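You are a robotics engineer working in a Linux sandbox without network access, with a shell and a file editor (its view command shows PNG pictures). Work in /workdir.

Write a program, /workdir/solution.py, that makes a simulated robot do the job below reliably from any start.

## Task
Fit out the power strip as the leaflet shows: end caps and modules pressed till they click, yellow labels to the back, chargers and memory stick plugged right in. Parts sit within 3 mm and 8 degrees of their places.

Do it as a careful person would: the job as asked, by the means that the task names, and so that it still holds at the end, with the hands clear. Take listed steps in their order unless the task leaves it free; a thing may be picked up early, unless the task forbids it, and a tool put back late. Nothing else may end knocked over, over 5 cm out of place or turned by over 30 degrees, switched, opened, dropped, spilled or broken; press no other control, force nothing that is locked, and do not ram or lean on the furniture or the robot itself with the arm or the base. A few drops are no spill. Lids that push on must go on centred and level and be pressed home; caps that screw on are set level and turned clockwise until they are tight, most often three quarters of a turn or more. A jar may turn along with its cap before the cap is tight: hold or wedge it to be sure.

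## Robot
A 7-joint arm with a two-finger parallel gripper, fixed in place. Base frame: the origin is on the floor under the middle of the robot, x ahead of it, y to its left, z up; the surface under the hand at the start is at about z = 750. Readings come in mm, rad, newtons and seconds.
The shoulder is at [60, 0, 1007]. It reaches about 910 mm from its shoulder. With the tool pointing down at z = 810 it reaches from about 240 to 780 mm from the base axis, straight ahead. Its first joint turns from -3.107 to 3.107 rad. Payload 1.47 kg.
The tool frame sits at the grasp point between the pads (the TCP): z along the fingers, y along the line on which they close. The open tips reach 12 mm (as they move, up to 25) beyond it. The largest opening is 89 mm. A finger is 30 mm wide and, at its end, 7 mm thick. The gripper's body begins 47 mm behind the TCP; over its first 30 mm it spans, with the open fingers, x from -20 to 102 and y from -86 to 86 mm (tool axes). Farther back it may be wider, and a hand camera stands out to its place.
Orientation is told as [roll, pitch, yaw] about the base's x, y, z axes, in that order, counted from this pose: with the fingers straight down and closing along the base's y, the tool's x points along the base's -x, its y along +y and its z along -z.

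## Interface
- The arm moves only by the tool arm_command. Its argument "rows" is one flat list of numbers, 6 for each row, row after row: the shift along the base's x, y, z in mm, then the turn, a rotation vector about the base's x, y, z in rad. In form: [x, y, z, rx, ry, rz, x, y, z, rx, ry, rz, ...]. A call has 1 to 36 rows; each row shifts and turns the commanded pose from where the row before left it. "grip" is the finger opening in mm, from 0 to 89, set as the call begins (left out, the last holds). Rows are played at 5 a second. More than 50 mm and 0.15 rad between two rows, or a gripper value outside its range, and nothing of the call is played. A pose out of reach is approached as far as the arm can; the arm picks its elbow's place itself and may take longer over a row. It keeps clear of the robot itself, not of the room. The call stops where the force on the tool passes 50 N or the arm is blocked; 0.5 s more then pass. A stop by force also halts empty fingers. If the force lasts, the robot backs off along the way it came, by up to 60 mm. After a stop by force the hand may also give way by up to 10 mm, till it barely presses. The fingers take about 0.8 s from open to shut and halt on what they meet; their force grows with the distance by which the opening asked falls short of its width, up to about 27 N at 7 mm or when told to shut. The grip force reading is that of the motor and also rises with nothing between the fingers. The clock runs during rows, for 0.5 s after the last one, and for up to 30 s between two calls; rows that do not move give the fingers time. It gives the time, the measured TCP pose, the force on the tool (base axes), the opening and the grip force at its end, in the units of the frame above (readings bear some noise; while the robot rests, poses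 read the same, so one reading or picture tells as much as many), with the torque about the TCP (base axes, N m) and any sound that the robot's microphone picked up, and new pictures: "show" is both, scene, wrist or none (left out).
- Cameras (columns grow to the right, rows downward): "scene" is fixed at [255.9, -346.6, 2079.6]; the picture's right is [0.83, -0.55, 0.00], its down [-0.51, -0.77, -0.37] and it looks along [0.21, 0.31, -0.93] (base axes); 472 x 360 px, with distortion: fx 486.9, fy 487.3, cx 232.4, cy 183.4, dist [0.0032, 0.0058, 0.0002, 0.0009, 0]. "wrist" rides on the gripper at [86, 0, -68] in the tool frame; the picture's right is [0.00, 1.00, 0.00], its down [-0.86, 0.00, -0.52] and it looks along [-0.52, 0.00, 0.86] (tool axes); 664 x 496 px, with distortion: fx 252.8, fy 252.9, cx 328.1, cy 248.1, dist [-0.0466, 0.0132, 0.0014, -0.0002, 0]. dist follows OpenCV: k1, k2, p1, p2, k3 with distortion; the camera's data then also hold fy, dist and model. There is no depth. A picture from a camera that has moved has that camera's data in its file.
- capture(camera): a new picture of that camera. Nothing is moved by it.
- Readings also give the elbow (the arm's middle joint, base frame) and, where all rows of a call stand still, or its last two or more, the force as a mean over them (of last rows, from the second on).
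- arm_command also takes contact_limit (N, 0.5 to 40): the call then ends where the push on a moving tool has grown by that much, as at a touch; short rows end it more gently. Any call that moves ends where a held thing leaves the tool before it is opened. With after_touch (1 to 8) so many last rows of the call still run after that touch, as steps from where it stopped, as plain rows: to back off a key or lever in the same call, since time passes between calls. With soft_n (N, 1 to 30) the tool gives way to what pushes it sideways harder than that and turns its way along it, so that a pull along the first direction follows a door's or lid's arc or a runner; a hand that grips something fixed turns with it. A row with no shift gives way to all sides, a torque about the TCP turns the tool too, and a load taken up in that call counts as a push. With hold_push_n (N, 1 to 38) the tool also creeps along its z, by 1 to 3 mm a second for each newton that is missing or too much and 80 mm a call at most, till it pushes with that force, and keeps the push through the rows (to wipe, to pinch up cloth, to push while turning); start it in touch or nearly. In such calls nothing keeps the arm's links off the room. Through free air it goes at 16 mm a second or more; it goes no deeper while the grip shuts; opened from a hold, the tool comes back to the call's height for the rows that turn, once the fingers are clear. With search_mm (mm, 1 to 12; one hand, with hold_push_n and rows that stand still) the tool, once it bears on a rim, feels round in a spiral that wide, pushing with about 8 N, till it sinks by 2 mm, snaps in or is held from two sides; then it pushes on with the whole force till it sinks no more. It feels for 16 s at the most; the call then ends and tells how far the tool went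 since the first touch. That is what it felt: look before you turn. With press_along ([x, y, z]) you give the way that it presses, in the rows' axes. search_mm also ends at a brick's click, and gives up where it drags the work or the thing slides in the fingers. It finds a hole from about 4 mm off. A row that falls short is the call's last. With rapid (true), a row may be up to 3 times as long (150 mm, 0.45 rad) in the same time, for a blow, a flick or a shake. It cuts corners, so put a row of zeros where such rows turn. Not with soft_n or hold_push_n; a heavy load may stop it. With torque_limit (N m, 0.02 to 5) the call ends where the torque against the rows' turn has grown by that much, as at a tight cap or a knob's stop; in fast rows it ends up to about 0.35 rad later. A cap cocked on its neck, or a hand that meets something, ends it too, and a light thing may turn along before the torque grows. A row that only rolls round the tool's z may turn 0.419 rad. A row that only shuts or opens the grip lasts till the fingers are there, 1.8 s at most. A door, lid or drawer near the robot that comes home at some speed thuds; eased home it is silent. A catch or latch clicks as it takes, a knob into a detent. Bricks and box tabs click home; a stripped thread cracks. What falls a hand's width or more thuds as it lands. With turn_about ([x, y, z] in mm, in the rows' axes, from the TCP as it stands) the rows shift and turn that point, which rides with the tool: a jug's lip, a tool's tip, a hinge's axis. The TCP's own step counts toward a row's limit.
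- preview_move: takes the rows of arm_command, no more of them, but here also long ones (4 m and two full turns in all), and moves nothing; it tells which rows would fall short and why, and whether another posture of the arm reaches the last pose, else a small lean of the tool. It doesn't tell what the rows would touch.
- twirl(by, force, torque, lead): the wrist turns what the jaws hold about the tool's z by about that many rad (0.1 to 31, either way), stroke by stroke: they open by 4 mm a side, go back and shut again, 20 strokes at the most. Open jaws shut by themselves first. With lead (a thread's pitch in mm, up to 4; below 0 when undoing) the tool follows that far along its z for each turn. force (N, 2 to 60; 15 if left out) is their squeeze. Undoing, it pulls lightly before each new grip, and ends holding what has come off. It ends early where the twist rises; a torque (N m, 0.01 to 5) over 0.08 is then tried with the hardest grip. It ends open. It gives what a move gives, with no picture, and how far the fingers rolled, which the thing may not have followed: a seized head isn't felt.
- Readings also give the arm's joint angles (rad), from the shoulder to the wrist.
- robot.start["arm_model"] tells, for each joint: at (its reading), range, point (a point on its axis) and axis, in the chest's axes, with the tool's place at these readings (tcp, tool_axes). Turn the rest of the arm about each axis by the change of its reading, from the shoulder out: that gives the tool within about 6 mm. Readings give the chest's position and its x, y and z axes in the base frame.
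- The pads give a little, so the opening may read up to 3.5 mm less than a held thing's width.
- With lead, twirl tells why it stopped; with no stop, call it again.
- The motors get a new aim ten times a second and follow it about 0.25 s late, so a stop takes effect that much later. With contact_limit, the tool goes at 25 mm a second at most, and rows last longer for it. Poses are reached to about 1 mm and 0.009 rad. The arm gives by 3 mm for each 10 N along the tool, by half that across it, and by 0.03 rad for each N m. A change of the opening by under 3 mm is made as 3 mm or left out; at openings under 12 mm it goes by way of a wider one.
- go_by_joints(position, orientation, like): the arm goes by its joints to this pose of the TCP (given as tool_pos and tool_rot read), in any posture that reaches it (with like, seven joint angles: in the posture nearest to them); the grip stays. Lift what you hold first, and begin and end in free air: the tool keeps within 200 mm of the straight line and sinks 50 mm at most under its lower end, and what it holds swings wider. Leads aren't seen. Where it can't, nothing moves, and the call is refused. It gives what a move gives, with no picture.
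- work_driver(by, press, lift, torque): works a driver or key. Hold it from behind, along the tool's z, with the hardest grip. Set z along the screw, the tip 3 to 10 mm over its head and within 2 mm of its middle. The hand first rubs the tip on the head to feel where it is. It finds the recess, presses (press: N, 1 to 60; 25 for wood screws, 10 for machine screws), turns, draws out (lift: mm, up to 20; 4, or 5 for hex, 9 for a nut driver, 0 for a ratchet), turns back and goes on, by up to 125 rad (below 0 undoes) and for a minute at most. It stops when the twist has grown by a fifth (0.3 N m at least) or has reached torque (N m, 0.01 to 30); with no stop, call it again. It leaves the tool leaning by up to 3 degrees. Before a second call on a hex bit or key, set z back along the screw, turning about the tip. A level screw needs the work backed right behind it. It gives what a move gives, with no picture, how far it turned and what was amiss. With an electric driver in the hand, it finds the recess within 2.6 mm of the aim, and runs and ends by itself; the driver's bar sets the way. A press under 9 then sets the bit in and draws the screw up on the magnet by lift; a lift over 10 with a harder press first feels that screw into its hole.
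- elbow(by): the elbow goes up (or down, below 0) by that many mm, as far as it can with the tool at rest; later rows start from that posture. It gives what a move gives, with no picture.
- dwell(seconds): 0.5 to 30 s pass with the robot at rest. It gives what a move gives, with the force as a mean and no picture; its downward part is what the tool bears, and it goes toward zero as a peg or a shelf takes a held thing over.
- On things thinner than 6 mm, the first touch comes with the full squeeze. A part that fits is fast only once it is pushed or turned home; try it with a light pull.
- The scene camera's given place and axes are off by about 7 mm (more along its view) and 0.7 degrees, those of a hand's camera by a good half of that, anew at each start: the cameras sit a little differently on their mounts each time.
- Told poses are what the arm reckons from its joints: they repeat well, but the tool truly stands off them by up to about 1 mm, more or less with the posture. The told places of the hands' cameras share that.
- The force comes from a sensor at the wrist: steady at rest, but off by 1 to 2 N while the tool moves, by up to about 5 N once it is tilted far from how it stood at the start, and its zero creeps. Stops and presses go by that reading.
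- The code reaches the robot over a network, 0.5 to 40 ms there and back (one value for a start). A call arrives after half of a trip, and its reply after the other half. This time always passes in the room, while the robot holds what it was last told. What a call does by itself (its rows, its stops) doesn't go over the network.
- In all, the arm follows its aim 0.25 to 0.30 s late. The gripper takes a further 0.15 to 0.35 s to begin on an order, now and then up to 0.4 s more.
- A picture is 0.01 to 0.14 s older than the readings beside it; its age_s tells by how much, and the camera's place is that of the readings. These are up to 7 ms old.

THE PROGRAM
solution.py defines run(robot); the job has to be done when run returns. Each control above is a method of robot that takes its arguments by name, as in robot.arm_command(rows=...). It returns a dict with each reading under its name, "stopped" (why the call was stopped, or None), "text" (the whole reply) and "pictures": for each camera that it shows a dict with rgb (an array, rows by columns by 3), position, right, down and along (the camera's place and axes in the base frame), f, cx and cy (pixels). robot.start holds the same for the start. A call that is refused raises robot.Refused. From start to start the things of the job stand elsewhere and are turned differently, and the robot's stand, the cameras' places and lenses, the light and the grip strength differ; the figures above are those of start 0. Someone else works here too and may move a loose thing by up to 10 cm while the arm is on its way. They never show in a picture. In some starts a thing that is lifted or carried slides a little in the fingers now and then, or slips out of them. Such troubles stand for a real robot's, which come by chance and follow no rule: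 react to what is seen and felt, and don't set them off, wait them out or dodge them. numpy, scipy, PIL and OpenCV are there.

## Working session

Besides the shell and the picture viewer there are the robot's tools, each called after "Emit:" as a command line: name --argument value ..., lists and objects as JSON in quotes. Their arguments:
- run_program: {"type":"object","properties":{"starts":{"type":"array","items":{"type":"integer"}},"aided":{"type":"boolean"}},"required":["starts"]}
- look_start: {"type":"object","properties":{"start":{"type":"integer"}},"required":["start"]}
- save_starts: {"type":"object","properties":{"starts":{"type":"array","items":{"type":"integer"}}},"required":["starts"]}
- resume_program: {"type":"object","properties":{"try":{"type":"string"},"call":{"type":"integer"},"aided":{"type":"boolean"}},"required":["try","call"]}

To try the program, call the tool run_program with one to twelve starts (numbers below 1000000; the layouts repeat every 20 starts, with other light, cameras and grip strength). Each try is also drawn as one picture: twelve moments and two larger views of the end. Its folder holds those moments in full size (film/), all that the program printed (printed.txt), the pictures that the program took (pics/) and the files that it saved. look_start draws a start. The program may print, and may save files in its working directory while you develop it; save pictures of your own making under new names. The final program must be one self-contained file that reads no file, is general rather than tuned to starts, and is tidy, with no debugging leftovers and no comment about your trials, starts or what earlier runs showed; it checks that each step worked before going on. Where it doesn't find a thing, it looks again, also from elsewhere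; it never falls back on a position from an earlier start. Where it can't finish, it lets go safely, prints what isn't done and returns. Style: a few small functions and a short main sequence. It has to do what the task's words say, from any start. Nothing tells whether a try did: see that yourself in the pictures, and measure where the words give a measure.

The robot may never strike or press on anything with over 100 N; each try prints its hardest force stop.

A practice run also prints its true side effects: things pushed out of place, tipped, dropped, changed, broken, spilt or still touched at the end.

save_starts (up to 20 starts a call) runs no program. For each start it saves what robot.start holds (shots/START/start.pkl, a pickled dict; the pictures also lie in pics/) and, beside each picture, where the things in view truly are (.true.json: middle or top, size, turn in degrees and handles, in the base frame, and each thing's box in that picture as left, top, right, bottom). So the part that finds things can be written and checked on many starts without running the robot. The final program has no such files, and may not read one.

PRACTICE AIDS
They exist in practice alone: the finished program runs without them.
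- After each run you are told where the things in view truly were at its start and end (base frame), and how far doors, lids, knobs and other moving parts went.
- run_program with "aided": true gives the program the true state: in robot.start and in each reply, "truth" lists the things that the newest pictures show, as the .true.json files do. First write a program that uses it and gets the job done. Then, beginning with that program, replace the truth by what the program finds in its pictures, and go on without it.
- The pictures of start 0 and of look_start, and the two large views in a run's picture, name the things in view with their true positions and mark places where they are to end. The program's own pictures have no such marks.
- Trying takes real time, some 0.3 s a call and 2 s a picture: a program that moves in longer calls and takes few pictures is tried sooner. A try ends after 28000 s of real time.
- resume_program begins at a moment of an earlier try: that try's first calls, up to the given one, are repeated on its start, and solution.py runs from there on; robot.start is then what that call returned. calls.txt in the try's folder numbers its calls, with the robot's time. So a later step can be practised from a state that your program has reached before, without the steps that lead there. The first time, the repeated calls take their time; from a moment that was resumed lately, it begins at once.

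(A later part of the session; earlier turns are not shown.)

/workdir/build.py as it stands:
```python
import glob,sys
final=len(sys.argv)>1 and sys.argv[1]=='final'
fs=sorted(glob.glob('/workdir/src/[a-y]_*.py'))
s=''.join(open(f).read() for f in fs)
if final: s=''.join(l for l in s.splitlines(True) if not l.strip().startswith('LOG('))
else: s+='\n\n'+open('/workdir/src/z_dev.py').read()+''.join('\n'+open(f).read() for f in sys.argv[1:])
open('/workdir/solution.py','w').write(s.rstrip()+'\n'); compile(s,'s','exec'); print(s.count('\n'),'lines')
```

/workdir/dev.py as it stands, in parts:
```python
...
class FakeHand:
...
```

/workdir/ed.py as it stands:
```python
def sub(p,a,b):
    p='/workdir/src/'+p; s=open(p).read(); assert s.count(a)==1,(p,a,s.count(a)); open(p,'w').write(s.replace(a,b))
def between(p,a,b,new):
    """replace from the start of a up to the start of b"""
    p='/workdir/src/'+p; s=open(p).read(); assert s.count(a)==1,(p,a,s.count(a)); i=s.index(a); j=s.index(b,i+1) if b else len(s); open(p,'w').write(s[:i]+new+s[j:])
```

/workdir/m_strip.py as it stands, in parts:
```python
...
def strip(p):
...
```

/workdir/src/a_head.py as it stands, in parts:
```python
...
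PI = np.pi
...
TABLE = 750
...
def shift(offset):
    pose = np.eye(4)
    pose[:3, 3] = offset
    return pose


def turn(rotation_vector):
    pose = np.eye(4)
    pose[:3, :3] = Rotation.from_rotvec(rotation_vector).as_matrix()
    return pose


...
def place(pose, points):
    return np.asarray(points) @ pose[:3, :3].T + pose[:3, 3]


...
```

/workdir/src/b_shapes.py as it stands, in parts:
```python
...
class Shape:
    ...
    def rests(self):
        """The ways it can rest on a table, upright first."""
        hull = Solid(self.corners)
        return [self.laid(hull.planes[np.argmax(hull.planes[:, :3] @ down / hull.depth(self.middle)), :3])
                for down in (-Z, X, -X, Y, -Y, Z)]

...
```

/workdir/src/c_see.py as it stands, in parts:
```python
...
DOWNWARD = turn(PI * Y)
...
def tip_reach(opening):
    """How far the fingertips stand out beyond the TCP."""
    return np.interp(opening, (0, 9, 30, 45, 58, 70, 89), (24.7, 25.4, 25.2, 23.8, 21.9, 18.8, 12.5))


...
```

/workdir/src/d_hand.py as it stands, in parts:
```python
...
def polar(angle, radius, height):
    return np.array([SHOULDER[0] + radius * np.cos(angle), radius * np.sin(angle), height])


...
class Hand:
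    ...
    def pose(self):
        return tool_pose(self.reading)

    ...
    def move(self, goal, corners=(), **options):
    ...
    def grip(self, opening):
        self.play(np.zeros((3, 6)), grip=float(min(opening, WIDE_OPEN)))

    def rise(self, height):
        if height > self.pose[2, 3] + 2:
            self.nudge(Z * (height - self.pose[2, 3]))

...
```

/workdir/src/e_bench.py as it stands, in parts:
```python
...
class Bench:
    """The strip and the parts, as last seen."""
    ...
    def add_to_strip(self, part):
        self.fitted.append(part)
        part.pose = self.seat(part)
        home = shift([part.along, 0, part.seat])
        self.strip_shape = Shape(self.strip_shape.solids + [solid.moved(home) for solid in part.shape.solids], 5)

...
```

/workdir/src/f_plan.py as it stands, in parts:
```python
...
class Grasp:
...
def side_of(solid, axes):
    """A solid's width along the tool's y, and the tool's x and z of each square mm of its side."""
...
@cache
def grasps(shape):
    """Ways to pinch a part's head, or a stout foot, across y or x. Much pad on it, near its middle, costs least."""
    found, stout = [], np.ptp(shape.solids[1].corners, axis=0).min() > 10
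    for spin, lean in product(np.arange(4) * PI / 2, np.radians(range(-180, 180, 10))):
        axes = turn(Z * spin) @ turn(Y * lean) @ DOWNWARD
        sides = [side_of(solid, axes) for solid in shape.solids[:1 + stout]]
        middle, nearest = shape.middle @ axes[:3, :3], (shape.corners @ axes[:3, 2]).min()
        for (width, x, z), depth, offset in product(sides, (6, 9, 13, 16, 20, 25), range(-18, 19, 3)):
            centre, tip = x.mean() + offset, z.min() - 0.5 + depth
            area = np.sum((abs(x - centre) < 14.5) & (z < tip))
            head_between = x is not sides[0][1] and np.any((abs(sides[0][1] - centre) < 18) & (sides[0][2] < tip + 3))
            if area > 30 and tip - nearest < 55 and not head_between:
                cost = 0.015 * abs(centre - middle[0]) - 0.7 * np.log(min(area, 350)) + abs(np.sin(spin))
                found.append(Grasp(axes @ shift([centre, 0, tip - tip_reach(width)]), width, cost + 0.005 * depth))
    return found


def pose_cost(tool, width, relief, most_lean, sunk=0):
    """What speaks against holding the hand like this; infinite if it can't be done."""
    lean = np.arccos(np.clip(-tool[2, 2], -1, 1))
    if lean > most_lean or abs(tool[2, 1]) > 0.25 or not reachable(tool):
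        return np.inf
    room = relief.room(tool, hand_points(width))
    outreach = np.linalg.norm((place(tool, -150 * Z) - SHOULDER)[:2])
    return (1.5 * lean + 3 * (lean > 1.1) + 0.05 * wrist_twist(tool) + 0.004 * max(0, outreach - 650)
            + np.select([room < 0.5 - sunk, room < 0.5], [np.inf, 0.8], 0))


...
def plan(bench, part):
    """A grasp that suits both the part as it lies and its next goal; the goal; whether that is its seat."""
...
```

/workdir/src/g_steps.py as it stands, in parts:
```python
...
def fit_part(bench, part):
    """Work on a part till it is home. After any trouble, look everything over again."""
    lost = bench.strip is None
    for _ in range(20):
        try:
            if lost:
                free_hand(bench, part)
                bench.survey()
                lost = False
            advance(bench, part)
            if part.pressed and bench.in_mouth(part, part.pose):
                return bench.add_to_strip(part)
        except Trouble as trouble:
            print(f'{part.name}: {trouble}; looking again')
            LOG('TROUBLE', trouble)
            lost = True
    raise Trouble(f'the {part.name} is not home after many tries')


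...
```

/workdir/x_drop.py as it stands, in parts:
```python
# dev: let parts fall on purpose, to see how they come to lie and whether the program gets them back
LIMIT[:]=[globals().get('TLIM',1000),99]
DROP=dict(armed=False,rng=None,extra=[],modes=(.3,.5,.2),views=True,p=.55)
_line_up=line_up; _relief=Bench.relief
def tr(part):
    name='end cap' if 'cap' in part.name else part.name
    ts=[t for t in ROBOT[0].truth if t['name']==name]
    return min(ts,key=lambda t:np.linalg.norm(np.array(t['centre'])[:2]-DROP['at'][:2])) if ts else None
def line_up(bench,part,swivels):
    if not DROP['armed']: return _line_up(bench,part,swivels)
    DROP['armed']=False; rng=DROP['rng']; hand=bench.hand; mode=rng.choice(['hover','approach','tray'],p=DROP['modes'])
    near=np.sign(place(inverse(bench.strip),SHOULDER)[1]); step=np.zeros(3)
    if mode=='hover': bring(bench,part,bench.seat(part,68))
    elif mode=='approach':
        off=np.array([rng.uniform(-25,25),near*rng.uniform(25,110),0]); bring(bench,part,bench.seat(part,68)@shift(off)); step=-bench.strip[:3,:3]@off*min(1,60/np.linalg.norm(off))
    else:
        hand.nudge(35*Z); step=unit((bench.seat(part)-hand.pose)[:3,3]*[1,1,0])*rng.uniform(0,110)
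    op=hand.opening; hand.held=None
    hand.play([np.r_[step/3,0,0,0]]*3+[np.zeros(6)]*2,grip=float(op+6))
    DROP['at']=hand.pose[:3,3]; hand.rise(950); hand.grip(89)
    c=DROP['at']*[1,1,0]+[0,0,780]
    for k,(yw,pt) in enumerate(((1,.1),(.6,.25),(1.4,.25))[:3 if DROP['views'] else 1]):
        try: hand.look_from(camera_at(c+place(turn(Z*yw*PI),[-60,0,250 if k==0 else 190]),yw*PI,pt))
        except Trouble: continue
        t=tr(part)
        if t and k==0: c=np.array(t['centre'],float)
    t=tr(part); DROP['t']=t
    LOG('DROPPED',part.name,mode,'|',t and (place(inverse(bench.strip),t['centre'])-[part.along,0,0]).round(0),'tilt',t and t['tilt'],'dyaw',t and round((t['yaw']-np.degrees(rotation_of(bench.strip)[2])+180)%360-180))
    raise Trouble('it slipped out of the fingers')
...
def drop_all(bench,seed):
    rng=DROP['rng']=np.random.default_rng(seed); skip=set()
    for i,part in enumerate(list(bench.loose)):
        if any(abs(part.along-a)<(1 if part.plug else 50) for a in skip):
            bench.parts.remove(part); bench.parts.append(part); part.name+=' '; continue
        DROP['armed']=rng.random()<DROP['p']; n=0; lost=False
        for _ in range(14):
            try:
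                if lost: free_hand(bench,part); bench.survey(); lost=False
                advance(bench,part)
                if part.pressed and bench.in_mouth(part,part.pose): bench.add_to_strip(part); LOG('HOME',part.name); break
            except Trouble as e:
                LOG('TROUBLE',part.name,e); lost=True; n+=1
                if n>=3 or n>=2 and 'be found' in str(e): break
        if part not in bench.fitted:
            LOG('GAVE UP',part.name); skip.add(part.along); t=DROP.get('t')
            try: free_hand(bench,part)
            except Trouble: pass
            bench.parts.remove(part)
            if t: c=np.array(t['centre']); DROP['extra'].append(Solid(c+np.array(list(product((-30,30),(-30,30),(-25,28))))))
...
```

```bash
cd /workdir && export OMP_NUM_THREADS=1 OPENBLAS_NUM_THREADS=1; python - <<'EOF'
from ed import *
between('f_plan.py',"@cache\ndef grasps(shape):","def pose_cost(",'''@cache
def grasps(shape):
    """Ways to pinch a part's head, or a stout foot: best across y, else across x, at worst from end to end.

    Much pad on the part, near its middle, costs least.
    """
    found, stout = [], np.ptp(shape.solids[1].corners, axis=0).min() > 10
    spins = [(0, Z * 0), (0, Z * PI), (1, Z * PI / 2), (1, -Z * PI / 2), (3, X * PI / 2), (3, -X * PI / 2)]
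    for (base_cost, spin), lean in product(spins, np.radians(range(-180, 180, 10))):
        axes, endwise = turn(spin) @ turn(Y * lean) @ DOWNWARD, spin[0] != 0
        sides = [side_of(solid, axes) for solid in shape.solids[:1 + (stout and not endwise)]]
        middle, extent = shape.middle @ axes[:3, :3], shape.corners @ axes[:3, :3]
        for (width, x, z), depth, offset in product(sides, (6, 8, 13, 16, 20, 25) if endwise else (6, 9, 13, 16, 20, 25), range(-18, 19, 3)):
            centre, tip = x.mean() + offset, z.min() - 0.5 + depth
            area = np.sum((abs(x - centre) < 14.5) & (z < tip))
            if endwise:
                width, fits = round(np.ptp(extent[:, 1])), abs(offset) < 6 and tip > middle[2] + 1
            else:
                fits = x is sides[0][1] or not np.any((abs(sides[0][1] - centre) < 18) & (sides[0][2] < tip + 3))
            if fits and area > 30 and tip - extent[:, 2].min() < 55:
                cost = base_cost + 0.015 * abs(centre - middle[0]) - 0.7 * np.log(min(area, 350)) + 0.005 * depth
                found.append(Grasp(axes @ shift([centre, middle[1], tip - tip_reach(width)]), width, cost))
    return found


''')
sub('f_plan.py',"(6, 8, 13, 16, 20, 25) if endwise else (6, 9, 13, 16, 20, 25)","(6, 9, 13, 16, 20, 25)")
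EOF
cat > t_near.py <<'EOF'
from dev import *
import dev
dev.LOG=lambda *a:None
rng=np.random.default_rng(int(sys.argv[1]))
for i in map(int,sys.argv[2:]):
    out=[]
    for trial in range(24):
        b=Bench(FakeHand(np.zeros(6))); b.strip=shift([rng.choice([520,570,620]),rng.choice([-40,10,60,110]),750])@turn(Z*np.radians(-90))
        for p in b.parts[:i]: b.add_to_strip(p)
        b.work_spots=lambda part:[polar(-.75,460,TABLE)]; p=b.parts[i]
        k=rng.choice({11:[1,2],9:[3,4],10:[3,4]}.get(i,[0,1,2,3,4,5])); T=turn(Z*rng.uniform(0,6.3))@p.shape.rests[k]
        side=1 if trial%6==0 else -1; ext=(-side*place(T,p.shape.corners)[:,1]).max(); d=rng.uniform(0,25); al=np.clip(p.along+rng.uniform(-90,60),-150,150)
        p.pose=b.strip@shift([al,side*(42.5+ext+d),0])@T
        try: g,goal,seat=plan(b,p); out.append(f'w{g.width}')
        except Trouble: out.append(f'FAIL(k{k} s{side} d{d:.0f} a{al:.0f} y{np.degrees(np.arctan2(T[1,2],T[0,2])):.0f})')
    print(p.name[:8],' '.join(out),flush=True)
EOF
python t_near.py 1 11 10 > v/c1.txt & python t_near.py 2 1 4 7 > v/c2.txt; wait; cat v/c1.txt v/c2.txt
```

```text
memory s w18 w18 FAIL(k2 s-1 d8 a62 y14) FAIL(k1 s-1 d3 a4 y164) w18 FAIL(k2 s-1 d18 a25 y167) FAIL(k2 s1 d13 a-39 y170) w18 FAIL(k2 s-1 d2 a40 y-14) FAIL(k2 s-1 d7 a70 y34) w18 w18 w18 w18 w18 FAIL(k2 s-1 d4 a16 y168) FAIL(k2 s-1 d1 a45 y33) w18 w18 w18 w18 w18 w18 w18
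black ch w69 w36 w36 w36 w36 w36 w36 w36 w69 w36 w69 w36 w36 w36 w36 w36 w36 w36 w36 w36 w36 w36 w69 w36
right en w57 w26 w45 w57 w57 w26 w26 w26 w26 w26 w26 w26 w26 w45 w57 w57 w57 w57 w57 w57 w57 w45 w26 w26
orange s w40 w40 w40 w40 w40 w40 w45 w45 w40 w40 w40 w40 w40 w40 w40 w40 w45 w45 w40 w45 w45 w40 w40 w40
video mo w45 w39 w39 w40 w40 w40 w45 w40 w45 w18 w40 w18 w40 w40 w45 w45 w45 w45 w45 w18 w45 w18 w18 w18
```

```bash
cd /workdir && export OMP_NUM_THREADS=1 OPENBLAS_NUM_THREADS=1; python - <<'EOF'
from ed import *
sub('f_plan.py',"abs(offset) < 6 and tip > middle[2] + 1","abs(offset) < 13 and tip > middle[2] + 1")
EOF
python t_near.py 1 11 ; python - <<'EOF'
s=open('/workdir/x_drop.py').read()
s=s.replace("views=True,p=.55","views=False,p=.5").replace("if n>=3 or n>=2 and 'be found' in str(e): break","if n>=4: break").replace("for _ in range(14)","for _ in range(20)")
s=s.replace("""    DROP['at']=hand.pose[:3,3]; hand.rise(950); hand.grip(89)
    c=DROP['at']*[1,1,0]+[0,0,780]
""","""    DROP['at']=hand.pose[:3,3]; hand.rise(950); hand.grip(89); back=hand.pose
    c=DROP['at']*[1,1,0]+[0,0,780]
""").replace("    t=tr(part); DROP['t']=t\n","    t=tr(part); DROP['t']=t; hand.move(back)\n")
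s=s.replace("""        if any(abs(part.along-a)<(1 if part.plug else 50) for a in skip):
            bench.parts.remove(part); bench.parts.append(part); part.name+=' '; continue
        DROP['armed']=rng.random()<DROP['p']""","""        if skip: break
        DROP['armed']=i>=first_drop and rng.random()<DROP['p']""").replace("skip=set()","skip=set(); first_drop=DROP.get('first',rng.choice([0,0,2,5,8,9]))")
s=s.replace("views=False,p=.5","views=False,p=.7").replace("'TLIM',1000","'TLIM',1100")
open('/workdir/x_drop.py','w').write(s)
EOF
python build.py x_drop.py
```

```text
memory s w18 w18 w55 FAIL(k1 s-1 d3 a4 y164) w18 FAIL(k2 s-1 d18 a25 y167) w55 w18 FAIL(k2 s-1 d2 a40 y-14) FAIL(k2 s-1 d7 a70 y34) w18 w18 w18 w18 w18 FAIL(k2 s-1 d4 a16 y168) FAIL(k2 s-1 d1 a45 y33) w18 w18 w18 w18 w18 w18 w18
1376 lines
```

Emit:
run_program --starts '[12,14,15,16,18,19,60,64,68,71,69,65]' --aided true

```text
start 12: the program ran to its end; ended at 1101 s after 496 calls; force stops 0; side effects: none; picture: runs/015_start12/film.png
truly, at the start (base frame, mm): power strip middle [546.0, 53.0, 771.0], turned -109.0 degrees; end cap middle [502.0, -218.0, 776.0], turned -94.0 degrees; end cap middle [506.0, -303.0, 776.0], turned -77.0 degrees; switch module middle [576.0, 352.0, 773.0], turned -85.0 degrees; white socket module middle [577.0, 274.0, 773.0], turned -95.0 degrees; orange socket module middle [575.0, 430.0, 773.0], turned -80.0 degrees; usb module middle [491.0, 321.0, 773.0], turned -92.0 degrees; network module middle [490.0, 431.0, 773.0], turned -84.0 degrees; video module middle [493.0, 284.0, 764.0], turned 89.0 degrees; blank module middle [490.0, 376.0, 773.0], turned -87.0 degrees; white charger middle [592.0, -268.0, 791.0], turned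 -87.0 degrees; black charger middle [588.0, -198.0, 791.0], turned -87.0 degrees; memory stick middle [596.0, -340.0, 791.0], turned -87.0 degrees; spray head middle [766.0, -186.0, 884.0], turned -71.0 degrees; parts tray middle [567.0, -269.0, 763.0], turned -87.0 degrees; spray trigger middle [776.0, -215.0, 960.0], turned to -0.0 degrees (shut 0.0, open 19.0)
truly, at the end (base frame, mm): power strip middle [545.0, 53.0, 771.0], turned -109.0 degrees; end cap middle [503.0, -71.0, 781.0], turned -109.0 degrees; end cap middle [587.0, 177.0, 781.0], turned -109.0 degrees; switch module middle [575.0, 140.0, 784.0], turned -109.0 degrees; white socket module middle [560.0, 97.0, 784.0], turned -109.0 degrees; orange socket module middle [545.0, 54.0, 784.0], turned -109.0 degrees; usb module middle [534.0, 21.0, 784.0], turned -109.0 degrees; network module middle [527.0, -1.0, 784.0], turned -109.0 degrees; video module middle [519.0, -23.0, 784.0], turned -109.0 degrees; blank module middle [511.0, -45.0, 798.0], turned -109.0 degrees; white charger middle [592.0, -268.0, 791.0], turned -87.0 degrees; black charger middle [588.0, -198.0, 791.0], turned -87.0 degrees; memory stick middle [596.0, -340.0, 791.0], turned -87.0 degrees; parts tray middle [567.0, -269.0, 763.0], turned -87.0 degrees; spray bottle middle [764.0, -181.0, 850.0], turned -71.0 degrees; spray head middle [766.0, -186.0, 884.0], turned -71.0 degrees
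truly, parts that move: spray trigger turns from 0 (shut) to 19 (open) degrees: -0 at the start, -0 to -0 on the way, -0 at the end; spray nozzle turns from 0 (shut) to 90 (open) degrees: 0 at the start, 0 to 0 on the way, 0 at the end
    ^^^^^^^^^^^^^^^^^^^^^^^^^^^^^^^
RuntimeError: dev limit

start 14: the simulator could not run this start; take another

start 15: the simulator could not run this start; take another

start 16: the simulator could not run this start; take another

start 18: the program ran to its end; ended at 1104 s after 449 calls; force stops 0; side effects: none; picture: runs/015_start18/film.png
truly, at the start (base frame, mm): power strip middle [520.0, 60.0, 771.0], turned -90.0 degrees; end cap middle [463.0, -228.0, 776.0], turned -101.0 degrees; end cap middle [458.0, -313.0, 776.0], turned -84.0 degrees; switch module middle [578.0, 385.0, 773.0], turned -85.0 degrees; white socket module middle [580.0, 307.0, 773.0], turned -95.0 degrees; orange socket module middle [576.0, 463.0, 773.0], turned -80.0 degrees; usb module middle [494.0, 353.0, 773.0], turned -92.0 degrees; network module middle [491.0, 463.0, 773.0], turned -84.0 degrees; video module middle [495.0, 300.0, 773.0], turned -97.0 degrees; blank module middle [492.0, 408.0, 773.0], turned -87.0 degrees; white charger middle [546.0, -288.0, 791.0], turned -94.0 degrees; black charger middle [551.0, -218.0, 791.0], turned -94.0 degrees; memory stick middle [542.0, -360.0, 791.0], turned -94.0 degrees
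truly, at the end (base frame, mm): power strip middle [518.0, 60.0, 771.0], turned -91.0 degrees; end cap middle [517.0, -71.0, 781.0], turned -91.0 degrees; orange socket module middle [518.0, 61.0, 784.0], turned -91.0 degrees; usb module middle [518.0, 26.0, 784.0], turned -90.0 degrees; network module middle [518.0, 3.0, 783.0], turned -90.0 degrees; video module middle [518.0, -21.0, 784.0], turned -90.0 degrees; blank module middle [518.0, -44.0, 784.0], turned -90.0 degrees; white charger middle [546.0, -288.0, 791.0], turned -94.0 degrees; black charger middle [551.0, -218.0, 791.0], turned -94.0 degrees; memory stick middle [542.0, -360.0, 791.0], turned -94.0 degrees; parts tray middle [521.0, -287.0, 763.0], turned -94.0 degrees; spray bottle middle [764.0, -181.0, 850.0], turned -71.0 degrees; spray head middle [766.0, -186.0, 884.0], turned -71.0 degrees; spray nozzle middle [783.0, -237.0, 995.0], turned to 0.0 degrees (shut 0.0, open 90.0); cloth middle [521.0, -636.0, 752.0], its own corners [[390.0, -440.0, 751.0], [440.0, -454.0, 751.0], [744.0, -661.0, 751.0], [731.0, -578.0, 751.0]], 54% lying open
truly, parts that move: spray trigger turns from 0 (shut) to 19 (open) degrees: -0 at the start, -0 to -0 on the way, -0 at the end; spray nozzle turns from 0 (shut) to 90 (open) degrees: 0 at the start, 0 to 0 on the way, 0 at the end
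    ^^^^^^^^^^^^^^^^^^^^^^^^^^^^^^^
RuntimeError: dev limit

start 19: the program did not end by itself; ended at 271 s after 141 calls; force stops 0; side effects: none; picture: runs/015_start19/film.png
truly, at the start (base frame, mm): power strip middle [520.0, 60.0, 771.0], turned -90.0 degrees; end cap middle [513.0, -228.0, 776.0], turned -108.0 degrees; end cap middle [497.0, -312.0, 776.0], turned -91.0 degrees; switch module middle [585.0, 365.0, 773.0], turned -86.0 degrees; white socket module middle [585.0, 287.0, 773.0], turned -96.0 degrees; orange socket module middle [585.0, 443.0, 773.0], turned -81.0 degrees; usb module middle [500.0, 335.0, 773.0], turned -93.0 degrees; network module middle [500.0, 445.0, 773.0], turned -85.0 degrees; video module middle [428.0, 305.0, 760.0], turned -52.0 degrees; blank module middle [500.0, 390.0, 773.0], turned -88.0 degrees; white charger middle [588.0, -298.0, 791.0], turned -101.0 degrees; black charger middle [601.0, -229.0, 791.0], turned -101.0 degrees; memory stick middle [575.0, -369.0, 791.0], turned -101.0 degrees; parts tray middle [565.0, 365.0, 755.0], turned -90.0 degrees
truly, at the end (base frame, mm): power strip middle [520.0, 60.0, 771.0], turned -90.0 degrees; end cap middle [520.0, -71.0, 781.0], turned -90.0 degrees; end cap middle [520.0, 191.0, 781.0], turned -90.0 degrees; switch module middle [520.0, 152.0, 784.0], turned -90.0 degrees; white socket module middle [515.0, 87.0, 813.0], turned -112.0 degrees; orange socket module middle [585.0, 443.0, 773.0], turned -81.0 degrees; usb module middle [500.0, 335.0, 773.0], turned -93.0 degrees; network module middle [500.0, 445.0, 773.0], turned -85.0 degrees; video module middle [428.0, 305.0, 760.0], turned -52.0 degrees; blank module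 middle [500.0, 390.0, 773.0], turned -88.0 degrees; white charger middle [588.0, -298.0, 791.0], turned -101.0 degrees; black charger middle [601.0, -229.0, 791.0], turned -101.0 degrees; memory stick middle [575.0, -369.0, 791.0], turned -101.0 degrees; leaflet middle [811.0, 114.0, 883.0], turned -96.0 degrees; parts tray middle [565.0, 365.0, 755.0], turned -90.0 degrees; spray head middle [766.0, -186.0, 884.0], turned -71.0 degrees
truly, parts that move: spray trigger turns from 0 (shut) to 19 (open) degrees: -0 at the start, -0 to -0 on the way, -0 at the end; spray nozzle turns from 0 (shut) to 90 (open) degrees: 0 at the start, 0 to 0 on the way, 0 at the end

start 60: the program ran to its end; ended at 1101 s after 475 calls; force stops 0; side effects: none; picture: runs/015_start60/film.png
truly, at the start (base frame, mm): power strip middle [586.0, 2.0, 771.0], turned -81.0 degrees; end cap middle [566.0, -240.0, 776.0], turned -97.0 degrees; end cap middle [566.0, -325.0, 776.0], turned -80.0 degrees; switch module middle [619.0, 327.0, 773.0], turned -80.0 degrees; white socket module middle [627.0, 249.0, 773.0], turned -90.0 degrees; orange socket module middle [610.0, 405.0, 773.0], turned -75.0 degrees; usb module middle [538.0, 288.0, 773.0], turned -87.0 degrees; network module middle [526.0, 397.0, 773.0], turned -79.0 degrees; video module middle [562.0, 229.0, 764.0], turned -104.0 degrees; blank module middle [532.0, 343.0, 773.0], turned -82.0 degrees; white charger middle [653.0, -295.0, 791.0], turned -90.0 degrees; black charger middle [653.0, -225.0, 791.0], turned -90.0 degrees; memory stick middle [653.0, -367.0, 791.0], turned -90.0 degrees; parts tray middle [599.0, 325.0, 755.0], turned -84.0 degrees
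truly, at the end (base frame, mm): power strip middle [586.0, 2.0, 771.0], turned -81.0 degrees; end cap middle [608.0, -127.0, 781.0], turned -81.0 degrees; end cap middle [565.0, 131.0, 781.0], turned -81.0 degrees; switch module middle [571.0, 93.0, 784.0], turned -80.0 degrees; white socket module middle [578.0, 48.0, 784.0], turned -81.0 degrees; orange socket module middle [586.0, 3.0, 784.0], turned -81.0 degrees; usb module middle [592.0, -31.0, 784.0], turned -80.0 degrees; network module middle [596.0, -54.0, 784.0], turned -81.0 degrees; video module middle [600.0, -77.0, 784.0], turned -80.0 degrees; blank module middle [497.0, 407.0, 778.0], turned -103.0 degrees; white charger middle [653.0, -295.0, 791.0], turned -90.0 degrees; black charger middle [653.0, -225.0, 791.0], turned -90.0 degrees; memory stick middle [653.0, -367.0, 791.0], turned -90.0 degrees; parts tray middle [599.0, 325.0, 755.0], turned -84.0 degrees; leaflet middle [861.0, 99.0, 883.0], turned -83.0 degrees
truly, parts that move: spray trigger turns from 0 (shut) to 19 (open) degrees: -0 at the start, -0 to -0 on the way, -0 at the end; spray nozzle turns from 0 (shut) to 90 (open) degrees: 0 at the start, 0 to 0 on the way, 0 at the end
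    ^^^^^^^^^^^^^^^^^^^^^^^^^^^^^^^
RuntimeError: dev limit

start 64: the program ran to its end; ended at 1023 s after 424 calls; force stops 0; side effects: none; picture: runs/015_start64/film.png
truly, at the start (base frame, mm): power strip middle [545.0, -51.0, 771.0], turned -74.0 degrees; end cap middle [497.0, -318.0, 776.0], turned -106.0 degrees; end cap middle [483.0, -402.0, 776.0], turned -89.0 degrees; switch module middle [585.0, 265.0, 773.0], turned -86.0 degrees; white socket module middle [585.0, 187.0, 773.0], turned -96.0 degrees; orange socket module middle [585.0, 343.0, 773.0], turned -81.0 degrees; usb module middle [500.0, 235.0, 773.0], turned -93.0 degrees; network module middle [500.0, 345.0, 773.0], turned -85.0 degrees; video module middle [425.0, 159.0, 760.0], turned 27.0 degrees; blank module middle [500.0, 290.0, 773.0], turned -88.0 degrees; white charger middle [574.0, -386.0, 791.0], turned -99.0 degrees; black charger middle [585.0, -317.0, 791.0], turned -99.0 degrees; memory stick middle [562.0, -458.0, 791.0], turned -99.0 degrees
truly, at the end (base frame, mm): power strip middle [544.0, -51.0, 771.0], turned -74.0 degrees; end cap middle [508.0, 75.0, 781.0], turned -74.0 degrees; end cap middle [581.0, -177.0, 781.0], turned -74.0 degrees; orange socket module middle [544.0, -50.0, 784.0], turned -74.0 degrees; usb module middle [554.0, -83.0, 784.0], turned -74.0 degrees; network module middle [560.0, -106.0, 784.0], turned -74.0 degrees; video module middle [425.0, 159.0, 760.0], turned 27.0 degrees; blank module middle [500.0, 290.0, 773.0], turned -88.0 degrees; white charger middle [574.0, -386.0, 791.0], turned -99.0 degrees; black charger middle [585.0, -317.0, 791.0], turned -99.0 degrees; memory stick middle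 [562.0, -458.0, 791.0], turned -99.0 degrees; parts tray middle [565.0, 265.0, 755.0], turned -90.0 degrees; leaflet middle [797.0, 66.0, 883.0], turned -93.0 degrees

start 68: the simulator could not run this start; take another

start 71: the program did not end by itself; ended at 611 s after 236 calls; force stops 0; side effects: none; picture: runs/015_start71/film.png
truly, at the start (base frame, mm): power strip middle [547.0, 0.0, 771.0], turned 101.0 degrees; end cap middle [511.0, -244.0, 776.0], turned -101.0 degrees; end cap middle [505.0, -329.0, 776.0], turned -84.0 degrees; switch module middle [585.0, 315.0, 773.0], turned -86.0 degrees; white socket module middle [585.0, 237.0, 773.0], turned -96.0 degrees; orange socket module middle [585.0, 393.0, 773.0], turned -81.0 degrees; usb module middle [500.0, 285.0, 773.0], turned -93.0 degrees; network module middle [500.0, 395.0, 773.0], turned -85.0 degrees; video module middle [421.0, 242.0, 760.0], turned -174.0 degrees; blank module middle [500.0, 340.0, 773.0], turned -88.0 degrees; white charger middle [594.0, -306.0, 791.0], turned -94.0 degrees; black charger middle [599.0, -236.0, 791.0], turned -94.0 degrees; memory stick middle [589.0, -377.0, 791.0], turned -94.0 degrees; parts tray middle [565.0, 315.0, 755.0], turned -90.0 degrees
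truly, at the end (base frame, mm): power strip middle [547.0, 0.0, 771.0], turned 101.0 degrees; end cap middle [571.0, -129.0, 781.0], turned 101.0 degrees; end cap middle [523.0, 129.0, 781.0], turned 101.0 degrees; switch module middle [564.0, -91.0, 784.0], turned 101.0 degrees; white socket module middle [556.0, -46.0, 784.0], turned 100.0 degrees; orange socket module middle [371.0, 392.0, 770.0], turned -38.0 degrees; usb module middle [500.0, 285.0, 773.0], turned -93.0 degrees; network module middle [500.0, 395.0, 773.0], turned -85.0 degrees; video module middle [421.0, 244.0, 760.0], turned -175.0 degrees; blank module middle [500.0, 340.0, 773.0], turned -88.0 degrees; white charger middle [594.0, -306.0, 791.0], turned -94.0 degrees; black charger middle [599.0, -236.0, 791.0], turned -94.0 degrees; memory stick middle [589.0, -377.0, 791.0], turned -94.0 degrees; parts tray middle [565.0, 315.0, 755.0], turned -90.0 degrees
truly, parts that move: spray trigger turns from 0 (shut) to 19 (open) degrees: -0 at the start, -0 to -0 on the way, -0 at the end; spray nozzle turns from 0 (shut) to 90 (open) degrees: 0 at the start, 0 to 0 on the way, 0 at the end

start 69: the program ran to its end; ended at 1109 s after 438 calls; force stops 0; side effects: none; picture: runs/015_start69/film.png
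truly, at the start (base frame, mm): power strip middle [540.0, -30.0, 771.0], turned -99.0 degrees; end cap middle [509.0, -300.0, 776.0], turned -109.0 degrees; end cap middle [491.0, -383.0, 776.0], turned -92.0 degrees; switch module middle [561.0, 311.0, 773.0], turned -76.0 degrees; white socket module middle [575.0, 235.0, 773.0], turned -86.0 degrees; orange socket module middle [547.0, 388.0, 773.0], turned -70.0 degrees; usb module middle [483.0, 266.0, 773.0], turned -83.0 degrees; network module middle [463.0, 375.0, 773.0], turned -75.0 degrees; video module middle [414.0, 178.0, 760.0], turned 0.0 degrees; blank module middle [473.0, 320.0, 773.0], turned -78.0 degrees; white charger middle [583.0, -371.0, 791.0], turned -102.0 degrees; black charger middle [597.0, -303.0, 791.0], turned -102.0 degrees; memory stick middle [568.0, -442.0, 791.0], turned -102.0 degrees; spray head middle [766.0, -286.0, 884.0], turned -71.0 degrees; parts tray middle [558.0, -366.0, 763.0], turned -102.0 degrees; spray trigger middle [776.0, -315.0, 960.0], turned to -0.0 degrees (shut 0.0, open 19.0)
truly, at the end (base frame, mm): power strip middle [540.0, -30.0, 771.0], turned -100.0 degrees; end cap middle [518.0, -159.0, 781.0], turned -99.0 degrees; end cap middle [561.0, 99.0, 781.0], turned -100.0 degrees; switch module middle [555.0, 61.0, 784.0], turned -100.0 degrees; white socket module middle [547.0, 16.0, 784.0], turned -100.0 degrees; orange socket module middle [540.0, -29.0, 784.0], turned -100.0 degrees; usb module middle [535.0, -63.0, 784.0], turned -100.0 degrees; network module middle [530.0, -86.0, 785.0], turned -100.0 degrees; video module middle [527.0, -109.0, 784.0], turned -100.0 degrees; blank module middle [523.0, -132.0, 783.0], turned -100.0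 degrees; white charger middle [547.0, 16.0, 819.0], turned -100.0 degrees; black charger middle [549.0, -30.0, 833.0], turned -100.0 degrees; memory stick middle [568.0, -442.0, 791.0], turned -102.0 degrees; spray head middle [766.0, -286.0, 884.0], turned -71.0 degrees; spray trigger middle [776.0, -315.0, 960.0], turned to -0.0 degrees (shut 0.0, open 19.0); parts tray middle [558.0, -366.0, 763.0], turned -102.0 degrees
truly, parts that move: spray trigger turns from 0 (shut) to 19 (open) degrees: -0 at the start, -0 to -0 on the way, -0 at the end
    ^^^^^^^^^^^^^^^^^^^^^^^^^^^^^^^
RuntimeError: dev limit

start 65: the simulator could not run this start; take another
```

```bash
cd /workdir; free -m; cat /sys/fs/cgroup/memory.max /sys/fs/cgroup/memory.peak /sys/fs/cgroup/memory.events 2>/dev/null; df -h /workdir | tail -1; du -sh runs; for s in 14 15 16 68 65 19 71; do echo "== $s: $(ls runs/015_start$s/pics | wc -l) pics, $(ls -l --time-style=+%H:%M:%S runs/015_start$s/pics | tail -1 | cut -d' ' -f5-) ; $(cat runs/015_start$s/printed.txt | tail -2) ; $(tail -2 runs/015_start$s/calls.txt 2>/dev/null | tr '\n' ' ')"; ls -lt --time-style=+%H:%M:%S runs/015_start$s/pics | sed -n 2p; done
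```

```text
               total        used        free      shared  buff/cache   available
Mem:            3984         353        3588          13         269        3631
Swap:              0           0           0
/dev/vda        252G  3.4G   78G   5% /
1.9G	runs
== 14: 106 pics, 434337 00:00:00 342_wrist.png ;  ; 
-rw-r--r-- 1 agent agent    273 00:00:00 000_scene.json
== 15: 148 pics, 489896 00:00:00 416_wrist.png ;  ; 
-rw-r--r-- 1 agent agent    274 00:00:00 000_scene.json
== 16: 56 pics, 386573 00:00:00 109_wrist.png ;  ; 
-rw-r--r-- 1 agent agent    272 00:00:00 000_scene.json
== 68: 84 pics, 446719 00:00:00 244_wrist.png ;  ; 
-rw-r--r-- 1 agent agent    274 00:00:00 000_scene.json
== 65: 88 pics, 470645 00:00:00 216_wrist.png ;  ; 
-rw-r--r-- 1 agent agent    273 00:00:00 000_scene.json
== 19: 80 pics, 398655 00:00:00 167_wrist.png ;  ; 140 271.0 s arm_command 141 271.0 s capture 
-rw-r--r-- 1 agent agent    272 00:00:00 000_scene.json
== 71: 108 pics, 472558 00:00:00 273_wrist.png ;  ; 235 610.9 s arm_command 236 611.2 s capture 
-rw-r--r-- 1 agent agent    270 00:00:00 000_scene.json
```

```bash
cd /workdir; ls; wc -l src/*.py; ls runs | tail -30; free -m
```

```text
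base.py
build.py
cal13.npy
dev.py
ed.py
geo.py
lg.sh
lst.py
m2.py
m_parts.py
m_strip.py
mkres.py
mounts.pkl
pics
runs
shots
show.py
solution.py
src
src_v1
src_v2
start0
t1.py
t_a.py
t_cal.py
t_cap.py
t_cap2.py
t_chain.py
t_col.py
t_dims.py
t_drop.py
t_held.py
t_ly.py
t_ly2.py
t_near.py
t_parts.py
t_pl.py
t_seek.py
t_survey.py
t_tip.py
t_v.py
v
x_drop.py
x_survey.py
   70 src/a_head.py
  209 src/b_shapes.py
  258 src/c_see.py
  157 src/d_hand.py
  238 src/e_bench.py
  109 src/f_plan.py
  240 src/g_steps.py
   36 src/z_dev.py
 1317 total
011_start6
011_start7
011_start8
011_start9
012_start0
013_start41
013_start42
013_start43
013_start46
013_start47
013_start52
013_start54
013_start55
013_start56
013_start57
013_start58
013_start59
014_start41
015_start12
015_start14
015_start15
015_start16
015_start18
015_start19
015_start60
015_start64
015_start65
015_start68
015_start69
015_start71
               total        used        free      shared  buff/cache   available
Mem:            3984         354        3606          13         249        3630
Swap:              0           0           0
```

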